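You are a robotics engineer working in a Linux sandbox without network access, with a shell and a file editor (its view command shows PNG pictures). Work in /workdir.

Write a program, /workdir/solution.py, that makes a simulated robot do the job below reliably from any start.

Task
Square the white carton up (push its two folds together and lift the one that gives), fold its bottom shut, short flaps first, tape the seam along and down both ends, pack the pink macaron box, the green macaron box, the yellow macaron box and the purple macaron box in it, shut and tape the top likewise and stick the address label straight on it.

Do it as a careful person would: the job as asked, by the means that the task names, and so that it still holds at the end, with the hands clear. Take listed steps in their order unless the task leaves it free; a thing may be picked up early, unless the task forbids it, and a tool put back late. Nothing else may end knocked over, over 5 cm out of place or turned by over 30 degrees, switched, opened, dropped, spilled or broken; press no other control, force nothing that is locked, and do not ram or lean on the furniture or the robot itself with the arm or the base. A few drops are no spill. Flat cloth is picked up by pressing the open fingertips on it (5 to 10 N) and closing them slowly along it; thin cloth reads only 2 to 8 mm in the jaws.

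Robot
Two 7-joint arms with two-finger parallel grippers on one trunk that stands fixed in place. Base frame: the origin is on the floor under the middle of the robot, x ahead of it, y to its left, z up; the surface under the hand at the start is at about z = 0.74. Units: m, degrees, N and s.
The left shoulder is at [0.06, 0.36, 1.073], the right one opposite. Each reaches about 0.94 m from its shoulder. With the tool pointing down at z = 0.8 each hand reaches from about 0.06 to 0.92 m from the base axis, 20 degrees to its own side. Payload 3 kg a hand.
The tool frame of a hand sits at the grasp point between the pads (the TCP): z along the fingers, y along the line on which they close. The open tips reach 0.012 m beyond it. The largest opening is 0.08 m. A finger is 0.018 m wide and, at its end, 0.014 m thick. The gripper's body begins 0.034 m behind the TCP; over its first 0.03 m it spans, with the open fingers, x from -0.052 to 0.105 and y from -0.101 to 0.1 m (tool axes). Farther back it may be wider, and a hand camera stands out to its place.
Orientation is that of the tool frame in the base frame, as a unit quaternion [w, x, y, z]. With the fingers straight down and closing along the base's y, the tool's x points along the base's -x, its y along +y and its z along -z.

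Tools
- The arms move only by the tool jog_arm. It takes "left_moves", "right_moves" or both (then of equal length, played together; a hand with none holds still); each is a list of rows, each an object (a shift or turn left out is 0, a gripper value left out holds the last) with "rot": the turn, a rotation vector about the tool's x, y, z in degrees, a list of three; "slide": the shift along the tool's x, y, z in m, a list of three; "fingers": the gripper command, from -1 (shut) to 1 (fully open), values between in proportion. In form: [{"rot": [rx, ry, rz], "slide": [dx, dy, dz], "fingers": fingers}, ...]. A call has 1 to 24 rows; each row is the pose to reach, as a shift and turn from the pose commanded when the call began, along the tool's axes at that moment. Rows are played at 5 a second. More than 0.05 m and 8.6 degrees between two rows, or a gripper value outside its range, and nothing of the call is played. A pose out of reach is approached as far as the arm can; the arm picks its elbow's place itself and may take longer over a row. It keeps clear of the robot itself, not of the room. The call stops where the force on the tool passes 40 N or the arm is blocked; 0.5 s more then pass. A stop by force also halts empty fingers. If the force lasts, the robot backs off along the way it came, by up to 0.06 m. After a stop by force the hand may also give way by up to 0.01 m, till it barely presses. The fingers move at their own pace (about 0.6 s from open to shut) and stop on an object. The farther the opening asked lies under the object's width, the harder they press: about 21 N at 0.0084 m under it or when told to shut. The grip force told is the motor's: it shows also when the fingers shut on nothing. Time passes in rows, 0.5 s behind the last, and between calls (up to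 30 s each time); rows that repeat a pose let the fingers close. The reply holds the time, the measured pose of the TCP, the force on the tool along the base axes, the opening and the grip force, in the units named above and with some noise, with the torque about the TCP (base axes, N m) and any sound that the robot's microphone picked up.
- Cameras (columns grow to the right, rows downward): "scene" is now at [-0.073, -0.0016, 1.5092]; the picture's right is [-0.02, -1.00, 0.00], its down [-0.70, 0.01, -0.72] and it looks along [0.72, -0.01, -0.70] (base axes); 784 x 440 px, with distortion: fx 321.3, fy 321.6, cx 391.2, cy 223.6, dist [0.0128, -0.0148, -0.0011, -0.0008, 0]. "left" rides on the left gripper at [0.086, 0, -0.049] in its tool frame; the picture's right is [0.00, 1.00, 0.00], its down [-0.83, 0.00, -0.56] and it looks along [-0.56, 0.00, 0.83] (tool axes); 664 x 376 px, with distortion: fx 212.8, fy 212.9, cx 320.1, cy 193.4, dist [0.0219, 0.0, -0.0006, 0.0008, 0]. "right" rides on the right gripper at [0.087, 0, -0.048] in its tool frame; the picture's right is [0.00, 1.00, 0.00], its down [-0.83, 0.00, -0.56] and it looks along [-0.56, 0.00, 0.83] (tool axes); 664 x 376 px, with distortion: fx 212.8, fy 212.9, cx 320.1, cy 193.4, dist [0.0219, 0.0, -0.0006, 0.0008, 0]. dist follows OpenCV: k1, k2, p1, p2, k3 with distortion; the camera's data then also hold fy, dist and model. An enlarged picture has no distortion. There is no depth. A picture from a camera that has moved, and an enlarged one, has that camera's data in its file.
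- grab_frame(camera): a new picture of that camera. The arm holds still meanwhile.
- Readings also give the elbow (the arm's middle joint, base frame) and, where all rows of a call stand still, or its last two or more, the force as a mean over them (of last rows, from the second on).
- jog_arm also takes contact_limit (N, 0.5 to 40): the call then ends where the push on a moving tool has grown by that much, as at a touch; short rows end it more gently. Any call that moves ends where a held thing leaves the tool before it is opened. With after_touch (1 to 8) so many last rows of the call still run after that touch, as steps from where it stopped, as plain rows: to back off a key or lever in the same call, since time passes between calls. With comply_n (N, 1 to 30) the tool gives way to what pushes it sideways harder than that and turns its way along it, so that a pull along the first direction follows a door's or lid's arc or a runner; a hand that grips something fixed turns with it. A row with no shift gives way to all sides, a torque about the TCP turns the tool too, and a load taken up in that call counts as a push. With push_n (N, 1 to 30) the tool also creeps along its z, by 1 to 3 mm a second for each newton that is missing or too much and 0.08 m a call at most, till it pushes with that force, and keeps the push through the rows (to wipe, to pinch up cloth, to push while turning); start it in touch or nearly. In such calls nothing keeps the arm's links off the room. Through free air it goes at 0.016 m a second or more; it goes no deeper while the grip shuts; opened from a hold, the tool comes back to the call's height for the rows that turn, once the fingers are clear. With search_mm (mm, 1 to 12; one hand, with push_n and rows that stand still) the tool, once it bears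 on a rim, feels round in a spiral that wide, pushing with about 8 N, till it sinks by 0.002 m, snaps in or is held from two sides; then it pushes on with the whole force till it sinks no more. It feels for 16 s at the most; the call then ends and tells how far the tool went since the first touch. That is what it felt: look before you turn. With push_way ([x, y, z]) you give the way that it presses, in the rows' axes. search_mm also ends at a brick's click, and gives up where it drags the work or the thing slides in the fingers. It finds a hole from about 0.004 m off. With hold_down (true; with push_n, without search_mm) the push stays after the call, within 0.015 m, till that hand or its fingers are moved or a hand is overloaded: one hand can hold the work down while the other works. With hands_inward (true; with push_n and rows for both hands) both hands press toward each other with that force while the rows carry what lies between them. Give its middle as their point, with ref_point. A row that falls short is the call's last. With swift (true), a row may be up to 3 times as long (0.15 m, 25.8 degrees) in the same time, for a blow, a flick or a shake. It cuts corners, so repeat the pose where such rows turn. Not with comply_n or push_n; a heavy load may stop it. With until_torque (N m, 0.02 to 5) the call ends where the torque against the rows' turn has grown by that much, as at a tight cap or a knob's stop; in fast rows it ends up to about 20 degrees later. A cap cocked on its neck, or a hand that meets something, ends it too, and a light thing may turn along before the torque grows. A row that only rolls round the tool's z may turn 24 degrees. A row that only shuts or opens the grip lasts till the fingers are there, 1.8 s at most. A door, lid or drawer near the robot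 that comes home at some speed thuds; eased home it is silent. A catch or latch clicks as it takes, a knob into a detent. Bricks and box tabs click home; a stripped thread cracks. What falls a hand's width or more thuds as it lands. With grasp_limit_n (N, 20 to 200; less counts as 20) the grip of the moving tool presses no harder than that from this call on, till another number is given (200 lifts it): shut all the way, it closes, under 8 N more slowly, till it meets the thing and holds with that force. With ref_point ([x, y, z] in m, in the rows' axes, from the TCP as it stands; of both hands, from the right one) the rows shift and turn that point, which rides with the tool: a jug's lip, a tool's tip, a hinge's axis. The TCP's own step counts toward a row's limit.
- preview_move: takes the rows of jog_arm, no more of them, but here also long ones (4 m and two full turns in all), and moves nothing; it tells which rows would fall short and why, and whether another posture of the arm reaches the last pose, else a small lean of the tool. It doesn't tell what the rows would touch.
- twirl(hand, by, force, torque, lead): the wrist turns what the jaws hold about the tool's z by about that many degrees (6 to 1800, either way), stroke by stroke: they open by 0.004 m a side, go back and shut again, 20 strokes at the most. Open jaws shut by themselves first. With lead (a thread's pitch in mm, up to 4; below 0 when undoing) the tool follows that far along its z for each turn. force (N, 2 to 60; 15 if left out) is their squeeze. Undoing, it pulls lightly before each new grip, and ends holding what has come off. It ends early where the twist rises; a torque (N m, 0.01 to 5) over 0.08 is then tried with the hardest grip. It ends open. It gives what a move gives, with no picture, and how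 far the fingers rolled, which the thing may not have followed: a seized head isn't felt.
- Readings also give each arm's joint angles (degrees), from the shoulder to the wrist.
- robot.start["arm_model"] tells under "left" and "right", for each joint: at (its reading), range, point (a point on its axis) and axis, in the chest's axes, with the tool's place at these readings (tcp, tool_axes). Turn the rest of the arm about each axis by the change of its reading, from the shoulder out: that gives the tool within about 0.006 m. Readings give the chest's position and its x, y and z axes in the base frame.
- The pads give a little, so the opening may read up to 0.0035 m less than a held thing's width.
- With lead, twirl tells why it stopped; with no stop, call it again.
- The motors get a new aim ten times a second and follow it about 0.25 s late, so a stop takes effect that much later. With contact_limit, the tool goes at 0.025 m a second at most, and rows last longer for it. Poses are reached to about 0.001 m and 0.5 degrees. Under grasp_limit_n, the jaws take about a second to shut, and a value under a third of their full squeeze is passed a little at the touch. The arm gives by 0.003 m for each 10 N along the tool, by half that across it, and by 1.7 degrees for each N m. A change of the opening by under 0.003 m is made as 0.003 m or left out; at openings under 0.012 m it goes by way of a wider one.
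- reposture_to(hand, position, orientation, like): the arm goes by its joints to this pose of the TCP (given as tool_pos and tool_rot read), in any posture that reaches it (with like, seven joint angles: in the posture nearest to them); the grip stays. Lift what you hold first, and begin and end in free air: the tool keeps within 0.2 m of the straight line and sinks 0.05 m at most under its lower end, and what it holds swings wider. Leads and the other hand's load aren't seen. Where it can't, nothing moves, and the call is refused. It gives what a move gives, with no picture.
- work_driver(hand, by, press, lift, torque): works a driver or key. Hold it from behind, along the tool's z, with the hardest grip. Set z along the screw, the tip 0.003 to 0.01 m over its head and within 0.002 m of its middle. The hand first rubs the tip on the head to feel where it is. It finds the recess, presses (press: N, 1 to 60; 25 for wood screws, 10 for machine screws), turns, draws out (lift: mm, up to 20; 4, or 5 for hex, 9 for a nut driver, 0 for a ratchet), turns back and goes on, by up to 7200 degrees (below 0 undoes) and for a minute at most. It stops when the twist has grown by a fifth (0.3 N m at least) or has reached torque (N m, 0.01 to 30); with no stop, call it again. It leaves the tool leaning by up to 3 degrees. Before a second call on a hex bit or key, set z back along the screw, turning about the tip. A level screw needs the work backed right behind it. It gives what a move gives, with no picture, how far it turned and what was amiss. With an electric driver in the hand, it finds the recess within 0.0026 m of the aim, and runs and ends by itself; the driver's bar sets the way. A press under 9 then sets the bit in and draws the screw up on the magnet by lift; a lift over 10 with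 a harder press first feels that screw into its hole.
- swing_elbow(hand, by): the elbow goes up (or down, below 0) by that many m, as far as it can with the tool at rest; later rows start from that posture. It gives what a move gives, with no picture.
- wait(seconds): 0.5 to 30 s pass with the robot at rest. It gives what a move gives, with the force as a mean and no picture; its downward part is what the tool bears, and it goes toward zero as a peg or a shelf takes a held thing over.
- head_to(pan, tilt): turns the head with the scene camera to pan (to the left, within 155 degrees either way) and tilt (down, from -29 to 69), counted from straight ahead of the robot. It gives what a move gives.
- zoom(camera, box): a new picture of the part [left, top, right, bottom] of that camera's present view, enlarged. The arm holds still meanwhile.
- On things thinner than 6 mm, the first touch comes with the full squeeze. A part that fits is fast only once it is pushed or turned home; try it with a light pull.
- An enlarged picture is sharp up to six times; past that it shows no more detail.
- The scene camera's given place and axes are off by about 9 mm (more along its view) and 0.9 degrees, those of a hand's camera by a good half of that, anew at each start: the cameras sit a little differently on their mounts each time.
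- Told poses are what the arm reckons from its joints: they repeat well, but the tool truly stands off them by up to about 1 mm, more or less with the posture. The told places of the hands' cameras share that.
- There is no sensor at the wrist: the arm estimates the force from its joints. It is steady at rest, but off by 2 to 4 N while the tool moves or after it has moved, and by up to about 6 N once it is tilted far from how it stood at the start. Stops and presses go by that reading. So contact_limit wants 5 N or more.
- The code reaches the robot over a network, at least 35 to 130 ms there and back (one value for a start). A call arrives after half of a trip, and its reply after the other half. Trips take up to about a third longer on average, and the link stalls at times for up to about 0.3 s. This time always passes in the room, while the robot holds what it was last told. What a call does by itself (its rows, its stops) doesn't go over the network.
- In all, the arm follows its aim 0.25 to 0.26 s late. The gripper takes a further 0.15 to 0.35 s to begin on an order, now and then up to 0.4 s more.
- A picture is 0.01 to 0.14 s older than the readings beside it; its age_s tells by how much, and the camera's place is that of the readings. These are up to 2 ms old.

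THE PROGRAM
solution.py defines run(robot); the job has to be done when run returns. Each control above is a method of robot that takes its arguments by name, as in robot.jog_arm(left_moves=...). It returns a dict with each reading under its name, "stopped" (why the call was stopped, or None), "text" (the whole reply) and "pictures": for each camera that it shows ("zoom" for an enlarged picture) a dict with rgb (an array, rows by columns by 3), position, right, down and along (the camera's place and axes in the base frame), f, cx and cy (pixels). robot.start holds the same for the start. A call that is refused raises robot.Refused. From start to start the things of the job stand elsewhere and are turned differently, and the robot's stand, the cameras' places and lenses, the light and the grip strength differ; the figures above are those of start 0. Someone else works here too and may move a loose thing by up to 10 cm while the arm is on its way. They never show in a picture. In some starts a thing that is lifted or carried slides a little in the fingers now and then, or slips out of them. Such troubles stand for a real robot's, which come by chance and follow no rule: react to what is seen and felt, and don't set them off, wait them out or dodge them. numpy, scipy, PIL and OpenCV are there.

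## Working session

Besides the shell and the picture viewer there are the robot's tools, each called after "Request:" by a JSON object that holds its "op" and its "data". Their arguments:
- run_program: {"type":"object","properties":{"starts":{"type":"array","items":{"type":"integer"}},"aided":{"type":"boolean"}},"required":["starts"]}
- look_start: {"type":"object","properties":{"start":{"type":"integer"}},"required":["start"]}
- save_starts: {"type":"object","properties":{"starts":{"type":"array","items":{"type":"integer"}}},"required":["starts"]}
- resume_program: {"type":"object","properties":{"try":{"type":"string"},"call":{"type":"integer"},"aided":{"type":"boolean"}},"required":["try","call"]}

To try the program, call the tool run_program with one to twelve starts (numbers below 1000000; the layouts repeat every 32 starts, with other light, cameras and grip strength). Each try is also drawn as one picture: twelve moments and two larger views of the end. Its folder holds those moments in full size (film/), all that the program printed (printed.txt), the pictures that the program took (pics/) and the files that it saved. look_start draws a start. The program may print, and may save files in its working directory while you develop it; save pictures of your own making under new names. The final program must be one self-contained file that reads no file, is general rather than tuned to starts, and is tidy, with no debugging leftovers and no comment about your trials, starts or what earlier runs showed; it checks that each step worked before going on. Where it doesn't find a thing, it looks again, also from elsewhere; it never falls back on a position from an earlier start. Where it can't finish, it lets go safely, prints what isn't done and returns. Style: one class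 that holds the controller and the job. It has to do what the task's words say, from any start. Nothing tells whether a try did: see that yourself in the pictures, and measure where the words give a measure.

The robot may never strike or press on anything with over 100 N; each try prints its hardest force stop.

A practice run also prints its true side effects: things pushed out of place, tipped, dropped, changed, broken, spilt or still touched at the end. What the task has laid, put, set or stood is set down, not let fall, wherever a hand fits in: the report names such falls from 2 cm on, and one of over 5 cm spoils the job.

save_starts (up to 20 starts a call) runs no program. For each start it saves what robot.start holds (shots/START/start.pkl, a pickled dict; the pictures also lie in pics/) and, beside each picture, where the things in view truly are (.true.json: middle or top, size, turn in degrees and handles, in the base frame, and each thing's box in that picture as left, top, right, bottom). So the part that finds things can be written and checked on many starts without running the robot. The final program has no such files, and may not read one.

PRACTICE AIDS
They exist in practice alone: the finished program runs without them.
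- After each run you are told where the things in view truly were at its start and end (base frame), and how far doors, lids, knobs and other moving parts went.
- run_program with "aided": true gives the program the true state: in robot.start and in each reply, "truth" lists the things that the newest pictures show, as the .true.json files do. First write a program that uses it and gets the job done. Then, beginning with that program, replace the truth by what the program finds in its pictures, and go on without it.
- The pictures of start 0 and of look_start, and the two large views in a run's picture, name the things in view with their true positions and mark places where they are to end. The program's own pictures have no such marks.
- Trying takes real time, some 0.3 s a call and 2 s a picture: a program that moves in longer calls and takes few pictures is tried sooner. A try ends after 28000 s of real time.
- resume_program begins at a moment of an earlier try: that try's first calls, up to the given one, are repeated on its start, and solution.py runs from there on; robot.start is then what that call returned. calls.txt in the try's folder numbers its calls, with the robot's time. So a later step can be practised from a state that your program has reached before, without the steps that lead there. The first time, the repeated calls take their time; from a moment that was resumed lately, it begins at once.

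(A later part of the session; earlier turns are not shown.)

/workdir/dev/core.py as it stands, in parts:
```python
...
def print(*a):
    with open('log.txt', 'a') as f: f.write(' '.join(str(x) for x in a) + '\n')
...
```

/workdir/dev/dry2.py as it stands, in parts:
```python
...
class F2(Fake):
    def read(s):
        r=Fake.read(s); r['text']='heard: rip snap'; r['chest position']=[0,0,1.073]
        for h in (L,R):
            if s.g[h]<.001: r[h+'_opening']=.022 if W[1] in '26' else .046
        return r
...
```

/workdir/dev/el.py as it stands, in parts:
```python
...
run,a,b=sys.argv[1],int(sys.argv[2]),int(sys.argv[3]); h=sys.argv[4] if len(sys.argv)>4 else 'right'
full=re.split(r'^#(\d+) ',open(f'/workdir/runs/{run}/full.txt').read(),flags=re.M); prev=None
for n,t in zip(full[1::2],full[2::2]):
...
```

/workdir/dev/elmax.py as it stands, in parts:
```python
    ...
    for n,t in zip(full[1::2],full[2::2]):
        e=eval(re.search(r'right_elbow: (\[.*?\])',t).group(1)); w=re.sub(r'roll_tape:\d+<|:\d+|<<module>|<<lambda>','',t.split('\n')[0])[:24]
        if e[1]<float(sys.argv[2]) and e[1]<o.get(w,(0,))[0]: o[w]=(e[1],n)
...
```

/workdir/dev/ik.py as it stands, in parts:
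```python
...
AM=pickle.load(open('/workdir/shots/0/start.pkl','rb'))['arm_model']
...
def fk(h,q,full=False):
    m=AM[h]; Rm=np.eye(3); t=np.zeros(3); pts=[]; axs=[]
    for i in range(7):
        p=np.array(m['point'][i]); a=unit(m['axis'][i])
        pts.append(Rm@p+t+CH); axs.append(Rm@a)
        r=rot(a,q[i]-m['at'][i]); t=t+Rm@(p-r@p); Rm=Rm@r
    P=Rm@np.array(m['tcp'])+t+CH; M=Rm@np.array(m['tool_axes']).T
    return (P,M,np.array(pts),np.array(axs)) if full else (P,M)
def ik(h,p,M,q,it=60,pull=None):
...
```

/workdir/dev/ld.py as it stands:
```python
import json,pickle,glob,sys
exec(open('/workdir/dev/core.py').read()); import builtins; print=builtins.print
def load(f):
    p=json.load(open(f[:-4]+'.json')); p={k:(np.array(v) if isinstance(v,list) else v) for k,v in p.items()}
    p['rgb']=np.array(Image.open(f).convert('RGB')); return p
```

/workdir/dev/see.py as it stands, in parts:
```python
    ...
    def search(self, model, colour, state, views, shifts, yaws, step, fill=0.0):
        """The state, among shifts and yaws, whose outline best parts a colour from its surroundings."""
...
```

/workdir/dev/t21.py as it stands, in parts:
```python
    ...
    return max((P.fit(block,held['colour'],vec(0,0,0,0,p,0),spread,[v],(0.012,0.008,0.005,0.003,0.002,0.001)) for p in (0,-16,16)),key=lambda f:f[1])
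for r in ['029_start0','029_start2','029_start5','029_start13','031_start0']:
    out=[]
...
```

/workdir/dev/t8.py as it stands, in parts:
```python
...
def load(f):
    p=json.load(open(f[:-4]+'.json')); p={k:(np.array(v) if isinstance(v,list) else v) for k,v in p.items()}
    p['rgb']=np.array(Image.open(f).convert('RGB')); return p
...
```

View /workdir/runs/033_start10/film.png

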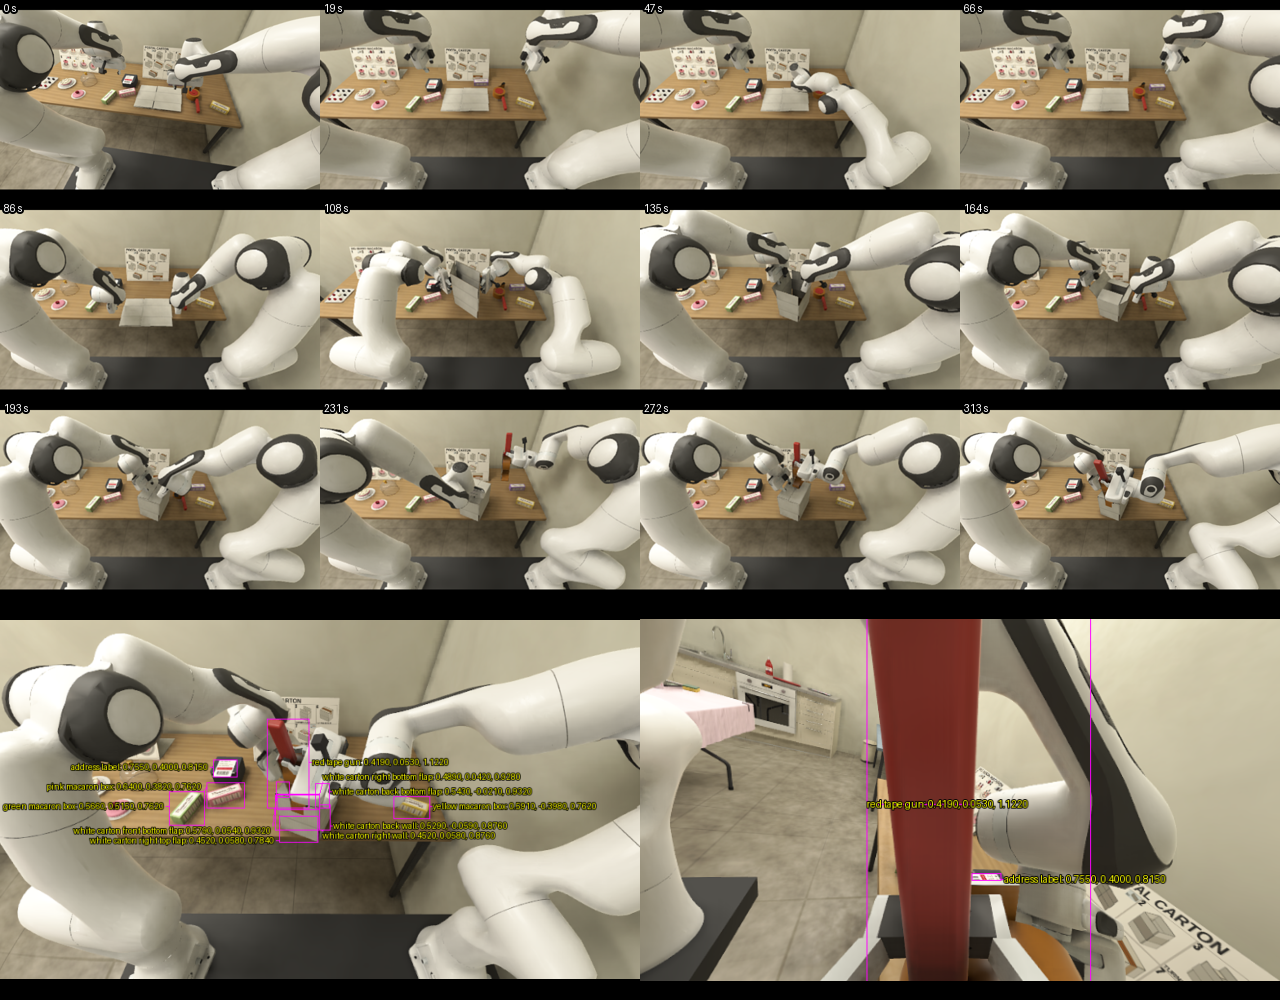

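```bash
cd /workdir/dev; cat ik.py dry.py | cut -c1-220; python3 -c "
import pickle; s=pickle.load(open('/workdir/shots/0/start.pkl','rb')); print([j['range'] for j in s['arm_model']['right']['joints']] if 'joints' in s['arm_model']['right'] else s['arm_model']['right'])"
```

```text
exec(open('/workdir/dev/ld.py').read())
AM=pickle.load(open('/workdir/shots/0/start.pkl','rb'))['arm_model']
CH=A(0,0,1.073)
def fk(h,q,full=False):
    m=AM[h]; Rm=np.eye(3); t=np.zeros(3); pts=[]; axs=[]
    for i in range(7):
        p=np.array(m['point'][i]); a=unit(m['axis'][i])
        pts.append(Rm@p+t+CH); axs.append(Rm@a)
        r=rot(a,q[i]-m['at'][i]); t=t+Rm@(p-r@p); Rm=Rm@r
    P=Rm@np.array(m['tcp'])+t+CH; M=Rm@np.array(m['tool_axes']).T
    return (P,M,np.array(pts),np.array(axs)) if full else (P,M)
def ik(h,p,M,q,it=60,pull=None):
    lo,hi=np.array(AM[h]['range']).T; q=np.array(q,float)
    for k in range(it):
        P,Mc,pts,axs=fk(h,q,True)
        e=np.r_[p-P,.3*Rot.from_matrix(M@Mc.T).as_rotvec()]
        J=np.vstack([np.cross(axs,P-pts).T,.3*axs.T])
        Ji=J.T@np.linalg.inv(J@J.T+1e-4*np.eye(6))
        g=np.radians(np.maximum(0,lo+20-q)-np.maximum(0,q-hi+20))*.3
        dq=Ji@e+(np.eye(7)-Ji@J)@g*(k<it-8)
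        dq*=min(1,.2/max(1e-9,abs(dq).max()))
        q=np.clip(q+np.degrees(dq),lo,hi)
    P,Mc,pts,axs=fk(h,q,True)
    return q,np.linalg.norm(p-P),np.degrees(Rot.from_matrix(M@Mc.T).magnitude()),pts
HOME={L:[-5,-20,0,140,0,55,-5],R:[5,-20,0,140,0,55,5]}
def track(h,poses,q=None,n=8,tag=''):
    q=HOME[h] if q is None else q; p0,M0=fk(h,q)
    for p,M in poses:
        rv=Rot.from_matrix(M0.T@M).as_rotvec(); worst=0
        for k in range(1,n+1):
            q,e,ea,pts=ik(h,p0+(p-p0)*k/n,M0@Rot.from_rotvec(rv*k/n).as_matrix(),q,it=25); worst=max(worst,e+ea/200)
        print(tag,h[0],'q',np.round(q),'err %.3f %.1f worst %.3f'%(e,ea,worst),'elb',np.round(pts[3],2),'wr',np.round(pts[5],2)); p0,M0=p,M
    return q
"""offline dry run: python3 dry.py file.py  -> reach errors and arm-arm clearance for each call"""
import sys
exec(open('/workdir/dev/ik.py').read())
def spheres(h,q,g):
    P,M,pts,axs=fk(h,q,True)
    S=[(0,s*(g/2+.008),.003,.011) for s in (1,-1)]+[(0,s*(g/2+.014),-.02,.013) for s in (1,-1)]
    S+=[(0,y,z,.027) for y in (-.078,-.04,0,.04,.078) for z in (-.055,-.085)]
    S+=[(-.036,0,-.055,.021),(-.036,0,-.072,.021),(.091,0,-.063,.024),(.05,0,-.08,.012)]
    S+=[(0,0,z,.046) for z in (-.135,-.17,-.21,-.235)]+[(0,s*.07,-.13,.025) for s in (1,-1)]
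    S=np.array(S); out=[np.c_[P+S[:,:3]@M.T,S[:,3]]]
    W=pts[5]+axs[5]*((P-pts[5])@axs[5]); E=pts[3]+axs[3]*((W-pts[3])@axs[3])
    out.append([np.r_[W+axs[5]*d,.055] for d in (-.04,0,.04)])
    out.append([np.r_[W+(E-W)*t,.065] for t in (.2,.4,.6,.8,1)])
    return np.vstack(out)
class Fake:
    class Refused(Exception): pass
    def __init__(s,q=None):
        s.q=q or {h:np.array(HOME[h],float) for h in (L,R)}; s.g={L:.08,R:.08}; s.t=0; s.n=0
        s.start=pickle.load(open('/workdir/shots/12/start.pkl','rb')); s.start.update(s.read())
        d=json.load(open('/workdir/shots/12/pics/000_scene.true.json')); s.start['truth']=[d[k] for k in d if isinstance(d[k],list)][0]
    def read(s):
        r={'time':s.t,'stopped':None,'text':'','pictures':{**s.start['pictures'],'zoom':s.start['pictures']['scene']}}
        for h in (L,R):
            P,M=fk(h,s.q[h]); x=Rot.from_matrix(M).as_quat()
            r.update({h+'_tool_pos':P,h+'_tool_rot':[x[3],*x[:3]],h+'_contact_force':[0,0,0],h+'_torque':[0,0,0],h+'_opening':s.g[h],h+'_gripper_force':0,h+'_joint angles':np.round(s.q[h],1)})
        return r
    def jog_arm(s,left_moves=None,right_moves=None,**k):
        mv={h:m for h,m in ((L,left_moves),(R,right_moves)) if m}; p0={h:fk(h,s.q[h]) for h in mv}
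        worst={h:0 for h in mv}; clear=(9,); low={L:9,R:9}; lim={h:(99,0) for h in mv}; s.n+=1
        for i in range(len(next(iter(mv.values())))):
            for h in mv:
                row=mv[h][i]; p,M=p0[h]
                s.q[h],e,ea,_=ik(h,p+M@row['slide'],M@Rot.from_rotvec(np.radians(row['rot'])).as_matrix(),s.q[h],it=14)
                worst[h]=max(worst[h],e+ea/200)
                lo,hi=np.array(AM[h]['range']).T; m=np.minimum(s.q[h]-lo,hi-s.q[h]); lim[h]=min(lim[h],(round(m.min()),int(m.argmin())+1))
                if 'fingers' in row: s.g[h]=(row['fingers']+1)*.04
            a,b=spheres(L,s.q[L],s.g[L]),spheres(R,s.q[R],s.g[R])
            D=np.linalg.norm(a[:,None,:3]-b[None,:,:3],axis=2)-a[:,None,3]-b[None,:,3]
            clear=min(clear,(round(float(D.min()),3),i,*[int(x) for x in np.unravel_index(D.argmin(),D.shape)]))
            for h,x in ((L,a),(R,b)): low[h]=min(low[h],round(float((x[4:,2]-x[4:,3]).min()),3))
            s.t+=.2
        s.t+=.6
        bad=clear[0]<.012 or max(worst.values())>.003 or min(lim.values())[0]<6
        if bad or '-v' in sys.argv: builtins.print('   %s call %d clear %s'%('!!' if bad else '  ',s.n,clear),' '.join('%s err %.3f lim %s low %.3f q%s'%(h[0],worst[h],lim[h],low[h],np.round(s.q[h]).astype(int)) for h in
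        return s.read()
    def reposture_to(s,hand,position,orientation,like=None):
        o=orientation; s.q[hand],e,ea,_=ik(hand,np.array(position),Rot.from_quat([*o[1:],o[0]]).as_matrix(),like or HOME[hand],it=100)
        builtins.print('   repost',hand,round(e,3),round(ea,1),np.round(s.q[hand])); return s.read()
    def __getattr__(s,n): return lambda **k: s.read()
if __name__=='__main__':
    import tempfile
    src=''.join(open(f).read() for f in sys.argv[1:] if f.endswith('.py')); os.chdir(tempfile.mkdtemp('_start%s'%os.environ.get('S',12)))
    Bot.ct=lambda s,tag='':None; Bot.st=lambda s,tag='':builtins.print(tag,'#%d'%s.r.n); Bot.snap=lambda s,*a,**k:s.r.start['pictures']['scene']
    exec(src); f=Fake(); run(f); builtins.print('sim time',round(f.t))
{'at': [19.69, -3.08, 4.44, 130.84, 0.23, 52.13, 23.9], 'range': [[-164.0, 164.0], [-99.0, 99.0], [-164.0, 164.0], [6.0, 174.0], [-164.0, 164.0], [-33.0, 179.0], [-209.0, 119.0]], 'point': [[0.06, -0.36, 0.0], [0.06, -0.36, 0.0], [0.044, -0.3657, 0.3155], [0.1192, -0.332, 0.32], [0.4426, -0.1879, 0.15], [0.4426, -0.1879, 0.15], [0.5232, -0.1522, 0.0432]], 'axis': [[0.0, 0.0, 1.0], [-0.337, 0.9415, 0.0], [-0.0507, -0.0181, 0.9986], [-0.4088, 0.9126, -0.0042], [0.7225, 0.3208, -0.6124], [-0.4065, 0.9136, -0.001], [0.0021, -0.0002, -1.0]], 'slides': [False, False, False, False, False, False, False], 'tcp': [0.5235, -0.1522, -0.0568], 'tool_axes': [[-1.0, -0.0016, -0.0021], [-0.0016, 1.0, -0.0002], [0.0021, -0.0002, -1.0]]}
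```

```bash
cd /workdir/dev; cat > t22.py <<'EOF'
exec(open('/workdir/dev/ik.py').read())
import re,sys
lo,hi=np.array(AM[R]['range']).T
def load(run):
    full=re.split(r'^#(\d+) ',open(f'/workdir/runs/{run}/full.txt').read(),flags=re.M)
    return [(int(n),re.sub(r'roll_tape:\d+<|:\d+|<<module>','',t.split('\n')[0])[:14],np.array(eval(re.search(r'right_joint angles: (\[.*?\])',t).group(1))),float(re.search(r'time: (\S+)',t).group(1))) for n,t in zip(full[1::2],full[2::2])]
def go(q,p,M,n=20,W=np.ones(7)):
    p0,M0=fk(R,q); rv=Rot.from_matrix(M0.T@M).as_rotvec(); q=q.copy()
    for k in list(range(1,n+1))+[n]:
        P,Mc,pts,axs=fk(R,q,True); e=np.r_[p0+(p-p0)*k/n-P,Rot.from_matrix(M0@Rot.from_rotvec(rv*k/n).as_matrix()@Mc.T).as_rotvec()]
        J=np.vstack([np.cross(axs,P-pts).T,axs.T])*W; q+=np.degrees(W*(np.linalg.pinv(J)@e))
    return q
if __name__=='__main__':
  for run,a,b in (('033_start13',118,179),('033_start10',142,163),('029_start13',160,162)):
    D=[d for d in load(run) if a<=d[0]<=b]
    for d0,d1 in zip(D,D[1:]):
        if np.abs(d1[2]-d0[2]).max()<4: continue
        q=go(d0[2],*fk(R,d1[2])); print(d1[0],d1[1],'dt%.0f'%(d1[3]-d0[3]),np.round(d1[2]).astype(int),'real-minnorm',np.round(d1[2]-q).astype(int))
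EOF
python3 t22.py | sed -E 's/ +/ /g'
```

```text
119 bring_gun<tape dt6 [-32 18 32 113 98 80 50] real-minnorm [-2 0 2 0 0 -1 0]
120 bring_gun<tape dt4 [-16 33 36 95 113 58 49] real-minnorm [ 1 0 -1 0 0 0 0]
122 tape_seam dt4 [ -9 63 31 70 107 50 92] real-minnorm [ 0 0 1 0 -1 0 0]
132 tape_end dt3 [-11 57 33 76 109 48 92] real-minnorm [0 0 0 0 0 0 0]
133 round_corner dt5 [-16 40 37 93 113 56 56] real-minnorm [0 0 0 0 0 0 0]
134 round_corner dt3 [-18 31 39 103 116 60 39] real-minnorm [0 0 0 0 0 0 0]
143 tape_seam dt4 [-20 17 44 121 126 65 22] real-minnorm [0 0 0 0 0 0 0]
146 tape_seam dt5 [-13 -6 51 143 146 71 8] real-minnorm [ 1 0 -1 0 0 0 0]
147 round_corner dt5 [-12 -8 65 150 153 70 -40] real-minnorm [-2 -1 3 0 0 0 1]
148 round_corner dt4 [ -8 16 63 148 150 63 -87] real-minnorm [-1 1 1 0 0 0 -1]
158 tape_end dt3 [ -2 28 54 146 145 65 -95] real-minnorm [0 0 0 0 0 0 0]
159 cut_tape dt3 [-22 17 71 148 144 68 -55] real-minnorm [-1 1 1 0 0 0 0]
160 cut_tape dt1 [-28 14 74 148 144 68 -44] real-minnorm [0 0 0 0 0 0 0]
161 cut_tape dt1 [-30 14 76 147 144 68 -39] real-minnorm [0 0 0 0 0 0 0]
165 feel_for_carto dt2 [-24 16 73 148 145 68 -50] real-minnorm [0 0 0 0 0 0 0]
175 cut_tape dt1 [-22 17 70 148 143 68 -54] real-minnorm [0 0 0 0 0 0 0]
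176 cut_tape dt1 [-27 15 73 147 144 68 -43] real-minnorm [0 0 0 0 0 0 0]
177 cut_tape dt1 [-30 14 75 147 143 69 -38] real-minnorm [0 0 0 0 0 0 0]
178 tape_seam dt3 [-61 32 109 142 146 48 -24] real-minnorm [ 2 3 -2 0 0 -1 -2]
179 tape_seam dt1 [-70 42 109 142 134 40 -11] real-minnorm [ 0 -1 0 0 0 0 0]
143 tape_seam dt5 [-19 -16 59 148 150 75 12] real-minnorm [0 0 0 0 0 0 0]
144 round_corner dt6 [-16 -23 74 155 160 76 -30] real-minnorm [ 0 1 -1 0 0 0 -1]
145 round_corner dt4 [-38 -19 103 154 164 76 -62] real-minnorm [-5 9 3 0 -4 -2 -7]
146 feel_for_carto dt1 [-42 -17 107 154 164 76 -64] real-minnorm [-3 3 2 0 -1 -1 -3]
157 tape_end dt3 [-64 -22 128 153 164 84 -65] real-minnorm [-11 7 8 0 -4 -2 -7]
158 cut_tape dt3 [-66 -4 119 154 153 78 -42] real-minnorm [ 2 0 -2 0 0 0 0]
159 cut_tape dt1 [-67 -1 117 153 151 76 -34] real-minnorm [ 1 0 -1 0 0 0 0]
163 tape_seam dt2 [-74 26 123 147 148 52 -18] real-minnorm [-1 0 1 0 0 0 0]
161 let_go dt4 [-20 -29 59 143 150 71 22] real-minnorm [0 0 0 0 0 0 0]
162 put_down<let_g dt5 [-28 30 45 90 -14 82 19] real-minnorm [0 0 0 0 0 0 0]
```

```bash
cd /workdir; ls dev; wc -l dev/{head,geo,ctl,see,find,job}.py
```

```text
core.py
ctl.py
dbg.py
dry.py
dry2.py
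dryall.sh
e1.py
e10.py
e11.py
e12.py
e13.py
e14.py
e15.py
e16.py
e17.py
e18.py
e2.py
e3.py
e4.py
e5.py
e6.py
e7.py
e8.py
e9.py
el.py
elmax.py
find.py
geo.py
gl.sh
head.py
ik.py
job.py
job_027.bak
job_028.bak
job_029.bak
lay.py
ld.py
mk.py
mk.sh
mont.py
off.py
pr.sh
see.py
see0.py
t1.py
t10.py
t11.py
t12.py
t13.py
t14.py
t15.py
t16.py
t17.py
t18.py
t19.py
t2.py
t20.py
t21.py
t22.py
t3.py
t4.py
t5.py
t6.py
t7.py
t8.py
t9.py
tl.sh
vw.py
x1.py
x2.py
x3.py
x4.py
  101 dev/head.py
  123 dev/geo.py
  126 dev/ctl.py
  118 dev/see.py
  192 dev/find.py
  658 dev/job.py
 1318 total
```

```bash
cd /workdir/dev; cat head.py geo.py ctl.py
```

```text
"""Squares a flat carton up, tapes its bottom, packs four macaron boxes, tapes its top and labels it."""
import re

import cv2
import numpy as np
from scipy.optimize import least_squares
from scipy.spatial.transform import Rotation

LEFT, RIGHT = HANDS = 'left', 'right'
SIDE = {LEFT: 1, RIGHT: -1}
CAMERAS = 'scene', LEFT, RIGHT
X, Y, Z = np.eye(3)

TABLE = 0.74
TIP, FINGER = 0.012, 0.009  # a fingertip's reach beyond the TCP, and half of its width
PARK_JOINTS = [5, -14, 0, 125, 8, 67, -87]

# The carton: panels from crease to crease, and where the flaps hinge when it stands.
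LENGTH, WIDTH, HEIGHT, CARD, FLAP, SLOT = 0.23, 0.16, 0.111, 0.0035, 0.0818, 0.002
END_HINGE, SIDE_HINGE = (LENGTH + CARD) / 2, (WIDTH + CARD) / 2
RIM_BOTTOM_UP, RIM_UPRIGHT = TABLE + 0.1915, TABLE + 0.1128
WORK_YAW = -23  # the seam runs askew, so that the right wrist can follow it from end to end

BOX = np.array([0.138, 0.047, 0.045])
BOXES = 'pink', 'green', 'yellow', 'purple'

# The tape gun's own axes: to its nose, to its blade's side, and along the axle of its roll.
HANDLE, HANDLE_MIDDLE = np.array([0.13, 0.0203, 0.028]), np.array([-0.084, -0.0165, 0.0])
GUN_ROLLER, ROLLER_RADIUS = np.array([0.1415, -0.0505, 0.0]), 0.0127
GUN_LEVEL = TABLE + 0.029
TAIL = 0.05  # how far the tape runs down an end wall: just short of half-way

LABEL_LENGTH, LABEL_WIDTH, LABEL_LEVEL = 0.114, 0.076, TABLE + 0.075
STRIPE = 0.015, 0.066  # the red band that is printed across the label

# Hues as the log of red and of blue over green, in white light.
ROOM_LIGHT = 0.045, -0.105
HUES = dict(white=(0, 0), wood=(0.19, -0.28), pink=(0.4, 0.1), green=(-0.12, -0.38), yellow=(0.14, -0.72),
            purple=(0.2, 0.36), red=(0.95, -0.12), tape=(0.42, -0.82))


def vec(*parts):
    return np.array(parts, float)


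def unit(v):
    return v / np.linalg.norm(v)


def sin(degrees):
    return np.sin(np.radians(degrees))


def cos(degrees):
    return np.cos(np.radians(degrees))


def heading(degrees):
    return vec(cos(degrees), sin(degrees), 0)


def azimuth(v):
    return np.degrees(np.arctan2(v[1], v[0]))


def wrap(degrees, period=360):
    return (degrees + period / 2) % period - period / 2


def turn(axis, degrees):
    return Rotation.from_rotvec(unit(axis) * np.radians(degrees)).as_matrix()


def turn_between(first, second):
    """The rotation vector, in degrees and in the first frame's axes, that leads to the second frame."""
    return np.degrees(Rotation.from_matrix(first.T @ second).as_rotvec())


def tool_axes(fingers, camera):
    """Tool axes with the fingers pointing one way and the hand's camera towards another."""
    z = unit(fingers)
    y = unit(np.cross(z, camera))
    return np.column_stack([np.cross(y, z), y, z])


def leaning(outward, degrees):
    """Tool axes that point down, with the wrist leaning outward and the camera on that side."""
    return tool_axes(-Z * cos(degrees) - outward * sin(degrees), outward)


def rectangle_gap(points, centre, yaw, half):
    """How far the nearest of the points lies outside a rectangle on the table; negative inside."""
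    local = np.abs((points - centre) @ turn(Z, yaw))[:, :2] - half
    return (np.linalg.norm(np.maximum(local, 0), axis=1) + np.minimum(local.max(axis=1), 0)).min()


def outline(centre, yaw, half):
    """Points all round a rectangle on the table."""
    steps = np.linspace(-1, 1, 15)
    ring = [(u, v, 0) for s in steps for u, v in ((s, -1), (s, 1), (-1, s), (1, s))]
    return centre + (np.array(ring) * [*half, 0]) @ turn(Z, yaw).T


# A solid is a list of blocks (centre, axes, half sizes). A state begins with x, y and yaw.

def set_down(state, blocks):
    """The solid made of blocks (centre, yaw, size) that are given in a thing's own level frame."""
    frame = turn(Z, state[2])
    return [(vec(*state[:2], TABLE) + frame @ centre, turn(Z, state[2] + yaw), vec(*size) / 2) for centre, yaw, size in blocks]


def flat_solid(state):
    """The upper face of the flat carton: a short and a long panel, each with its two flaps."""
    blocks = []
    for middle, length, height in ((LENGTH / 2, WIDTH, HEIGHT - 2 * CARD), (-WIDTH / 2, LENGTH, HEIGHT)):
        blocks.append(((0, middle, 0.0126), 0, (height, length + CARD, 0)))
        blocks += [((side * (height + FLAP) / 2, middle, 0.0126), 0, (FLAP, length - 2 * SLOT, 0)) for side in (-1, 1)]
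    solid = set_down(state, blocks)
    slope, crease = turn(heading(state[2]), -2), solid[0][0] - solid[0][1][:, 1] * WIDTH / 2
    return [(crease + slope @ (centre - crease), slope @ axes, half) for centre, axes, half in solid[:3]] + solid[3:]


def carton_solid(state, rim):
    """The standing carton. Its state goes on with its skew and the angles of its two short and two long flaps."""
    along, across, solid = heading(state[2]), heading(state[2] + 90 + state[3]), []
    walls = [(across, along * side * END_HINGE, WIDTH, rim - CARD) for side in (-1, 1)]
    walls += [(along, across * side * SIDE_HINGE, LENGTH, rim) for side in (-1, 1)]
    for (run, offset, length, level), angle in zip(walls, state[4:]):
        foot, outward = vec(*state[:2], 0) + offset, unit(offset - run * (offset @ run))
        to_edge = Z * cos(angle) - outward * sin(angle)
        solid.append((foot + Z * (TABLE + level) / 2, np.column_stack([run, outward, Z]), vec(length + CARD, CARD, level - TABLE) / 2))
        solid.append((foot + Z * level + to_edge * FLAP / 2, np.column_stack([run, np.cross(to_edge, run), to_edge]),
                      vec(length - 2 * SLOT, CARD, FLAP) / 2))
    return solid


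def box_solid(state):
    return set_down(state, [((0, 0, BOX[2] / 2), 0, BOX)])


def gun_solid(state):
    """The red parts of the tape gun: its handle, and the hub of its roll."""
    hub = [((0.038, 0.0105, 0.054), yaw, (0.0724, 0.0194, 0)) for yaw in range(0, 180, 30)]
    return set_down(state, [(HANDLE_MIDDLE + Z * (GUN_LEVEL - TABLE), 0, HANDLE), *hub])


def label_solid(state):
    return set_down(state, [((0, 0, LABEL_LEVEL - TABLE), 0, (LABEL_LENGTH + 0.0025, LABEL_WIDTH + 0.0015, 0))])


# For each loose thing: its solid, its colour, the yaws it may have, and how wide a gap the print on it leaves in that colour.
LOOKS = {'flat': (flat_solid, 'white', range(-40, 41, 8), 0), 'gun': (gun_solid, 'red', range(-60, 61, 8), 0),
         'label': (label_solid, 'paper', range(-50, 51, 10), 0.02),
         **{name: (box_solid, name, range(-90, 90, 10), 0.04) for name in BOXES}}


def grid(x_reach, y_reach, step):
    return np.array([(x, y, 0) for x in np.arange(-x_reach, x_reach + 1e-6, step) for y in np.arange(-y_reach, y_reach + 1e-6, step)])


def displaced(pose, change):
    """A pose (position, axes) after a shift and a turn, in degrees, about the origin."""
    rotation = Rotation.from_rotvec(np.radians(change[3:])).as_matrix()
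    return rotation @ pose[0] + change[:3], rotation @ pose[1]


def first_hits(solid, eye, points):
    """How far beyond each point the ray from the eye first meets the solid."""
    centres, axes, halves = map(np.array, zip(*solid))
    ranges = np.linalg.norm(points - eye, axis=1)
    rays = np.einsum('pi,bij->pbj', (points - eye) / ranges[:, None], axes) + 1e-12
    middle, margin = np.einsum('bi,bij->bj', centres - eye, axes) / rays, (halves + 1e-5) / np.abs(rays)
    entering, leaving = (middle - margin).max(axis=2), (middle + margin).min(axis=2)
    return np.where(entering < leaving, entering, np.inf).min(axis=1) - ranges


def on_blocks(solid, owners, spots):
    centres, axes, halves = (np.array(column)[owners] for column in zip(*solid))
    return centres + np.einsum('pij,pj->pi', axes, spots * halves)


def contour(solid, eye, spacing):
    """Samples of the solid's outline as seen from the eye: their block, spot on it, direction and outward direction."""
    samples = []
    for owner, (_, axes, half) in enumerate(solid):
        for axis in range(3):
            count = int(2 * half[axis] / spacing + 0.4)
            corners = [(u, v) for u in (1, -1)[:1 + (half[axis - 2] > 0)] for v in (1, -1)[:1 + (half[axis - 1] > 0)]]
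            samples += [(owner, np.roll([(2 * index + 1) / count - 1, *corner], axis), axes[:, axis])
                        for index in range(count) for corner in corners]
    owners, spots, runs = map(np.array, zip(*samples))
    points = on_blocks(solid, owners, spots)
    outward = np.cross(runs, points - eye)
    outward /= np.linalg.norm(outward, axis=1, keepdims=True) + 1e-12
    outward *= np.sign(np.sum(outward * (points - on_blocks(solid, owners, 0 * spots)), axis=1, keepdims=True))
    inner, outer, farther = (first_hits(solid, eye, points + outward * step) for step in (-0.0003, 0.0003, 0.005))
    seen = (np.abs(inner) < 0.004) & (outer > 0.03) & (farther > 0.03)
    return owners[seen], spots[seen], runs[seen], outward[seen]


def tones(rgb):
    """Each pixel's hue, as the log of red and of blue over green, and its brightness; both balanced on the wood."""
    smooth = cv2.GaussianBlur(rgb.astype(np.float32), (0, 0), 0.6) + 6
    hue, brightness = np.log(smooth[..., ::2] / smooth[..., 1:2]) - np.float32(ROOM_LIGHT), smooth.mean(axis=2)
    wood = np.linalg.norm(hue - HUES['wood'], axis=2) < 0.12
    if wood.mean() < 0.03:
        return np.dstack([hue, brightness / np.median(brightness)])
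    return np.dstack([hue - np.median(hue[wood], axis=0) + np.float32(HUES['wood']), brightness / np.median(brightness[wood])])


def likeness(tone, colour):
    """How surely pixels are of one colour rather than of the others, from 0 to 1. Paper is a bright white."""
    if colour == 'paper':
        return likeness(tone, 'white') * np.clip((tone[..., 2] - 0.8) / 0.4, 0, 1)
    closeness = {name: np.exp(-np.linalg.norm(tone[..., :2] - np.float32(hue), axis=-1) / 0.04) for name, hue in HUES.items()}
    return closeness[colour] / sum(closeness.values())


def sample(image, pixels):
    """The image's values at an array of pixels; NaN outside."""
    flat = pixels.reshape(-1, 2).astype(np.float32)
    rows = np.resize(flat, (len(flat) // 1024 + 1, 1024, 2))
    values = cv2.remap(image, rows, None, cv2.INTER_LINEAR, borderValue=(np.nan,) * 3)
    return values.reshape(-1, *image.shape[2:])[:len(flat)].reshape(pixels.shape[:-1] + image.shape[2:])


class Packer:
    """The controller of both arms and the packing job."""

    def __init__(self, robot):
        self.robot = robot
        self.readings = robot.start
        self.aim = {hand: self.measured(hand) for hand in HANDS}
        self.sounds = []
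        self.things = {}  # name: (centre, yaw) as last seen
        self.table_edge, self.table_back = None, None  # how far the bare table reaches along x
        self.centre, self.yaw, self.rim = None, None, RIM_BOTTOM_UP  # the standing carton
        self.unpacked = list(BOXES)
        self.carton_views = []
        self.held = None  # the gun or a box, while a hand holds it
        self.set_up_cameras()

    # ------------------------------------------------------------------ controller

    def call(self, control, **arguments):
        reply = getattr(self.robot, control)(**arguments)
        if 'left_tool_pos' in reply:
            self.readings = reply
        self.sounds += re.findall(r'heard:(.*)', reply['text'])
        return reply

    def heard(self, sound):
        return any(sound in line for line in self.sounds)

    def measured(self, hand):
        w, x, y, z = self.readings[hand + '_tool_rot']
        return vec(*self.readings[hand + '_tool_pos']), Rotation.from_quat([x, y, z, w]).as_matrix()

    def opening(self, hand):
        return self.readings[hand + '_opening']

    def force(self, hand):
        return vec(*self.readings[hand + '_contact_force'])

    @staticmethod
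    def require(condition, trouble):
        if not condition:
            raise RuntimeError(trouble)

    def interpolate(self, ways, speed, spin, gently):
        """Rows of (position, axes, opening) that take the hands through their waypoints in step."""
        rows = {hand: [] for hand in ways}
        last = {hand: self.aim[hand] for hand in ways}
        for index in range(max(map(len, ways.values()))):
            legs, count = {}, 1
            for hand, way in ways.items():
                position, axes, opening = (*way[min(index, len(way) - 1)], None)[:3]
                shift, twist = position - last[hand][0], turn_between(last[hand][1], axes)
                legs[hand] = (*last[hand], shift, np.radians(twist), opening)
                last[hand] = position, axes
                seconds = max(np.linalg.norm(shift) / speed, np.linalg.norm(twist) / spin) * (np.pi / 2 if gently else 1)
                count = max(count, int(np.ceil(5 * seconds - 1e-6)))
            parts = np.arange(1, count + 1) / count
            if gently:
                parts = (1 - np.cos(np.pi * parts)) / 2
            for hand, (position, axes, shift, twist, opening) in legs.items():
                rows[hand] += [(position + shift * part, axes @ Rotation.from_rotvec(twist * part).as_matrix(), opening)
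                               for part in parts]
        return rows

    def jog_row(self, hand, position, axes, opening):
        origin, base = self.aim[hand]
        row = {'slide': (base.T @ (position - origin)).tolist(), 'rot': turn_between(base, axes).tolist()}
        if opening is not None:
            row['fingers'] = float(np.clip(opening / 0.04 - 1, -1, 1))
        return row

    def move(self, left=(), right=(), speed=0.22, spin=41, hold=0.0, gently=False, may_stop=False, **options):
        """Moves through waypoints (position, axes[, opening]); tells whether the last one was reached."""
        ways = {hand: way for hand, way in zip(HANDS, (left, right)) if len(way)}
        rows = {hand: way + way[-1:] * round(5 * hold) for hand, way in self.interpolate(ways, speed, spin, gently).items()}
        for first in range(0, max(map(len, rows.values())), 24):
            part = {hand: way[first:first + 24] for hand, way in rows.items()}
            moves = {hand + '_moves': [self.jog_row(hand, *row) for row in way] for hand, way in part.items()}
            trouble = self.call('jog_arm', **moves, **options)['stopped']
            for hand, way in part.items():
                position, axes = self.measured(hand)
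                self.aim[hand] = way[-1][:2]
                if np.linalg.norm(position - way[-1][0]) > 0.02 or np.linalg.norm(turn_between(axes, way[-1][1])) > 8:
                    trouble = trouble or f'the {hand} hand fell short of its goal'
            if trouble:
                self.aim = {hand: self.measured(hand) for hand in HANDS}
                self.require(may_stop, trouble)
                return False
        return True

    def move_one(self, hand, *way, **options):
        return self.move(**{hand: way}, **options)

    def move_both(self, pairs, **options):
        return self.move([pair[0] for pair in pairs], [pair[1] for pair in pairs], **options)

    def shifted(self, hand, shift, opening=None):
        position, axes = self.aim[hand]
        return position + shift, axes, opening

    def set_fingers(self, hand, opening, **options):
        return self.move_one(hand, self.shifted(hand, 0, opening), **options)

    @staticmethod
    def park_pose(hand):
        return vec(0.54, 0.28 * SIDE[hand], TABLE + 0.39), leaning(Y * SIDE[hand], 10), 0.08

    def park(self, *hands):
        """Takes hands up and aside, where they hide nothing, look at the table's middle and sit well."""
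        hands = hands or HANDS
        ways = {}
        for hand in hands:
            position, axes = self.aim[hand]
            ways[hand] = [self.shifted(hand, Z * max(0, self.rim + 0.13 - position[2]))]
            if np.linalg.norm(turn_between(axes, self.park_pose(hand)[1])) < 115:
                ways[hand].append(self.park_pose(hand))
        self.move(**ways, may_stop=True)
        for hand in hands:
            position, axes, _ = self.park_pose(hand)
            cramped = np.abs(vec(*self.readings[hand + '_joint angles']) - PARK_JOINTS).max() > 25
            if cramped or np.linalg.norm(self.aim[hand][0] - position) > 0.005:
                x, y, z, w = Rotation.from_matrix(axes).as_quat().tolist()
                self.call('reposture_to', hand=hand, position=position.tolist(), orientation=[w, x, y, z], like=PARK_JOINTS)
                self.aim[hand] = self.measured(hand)
```

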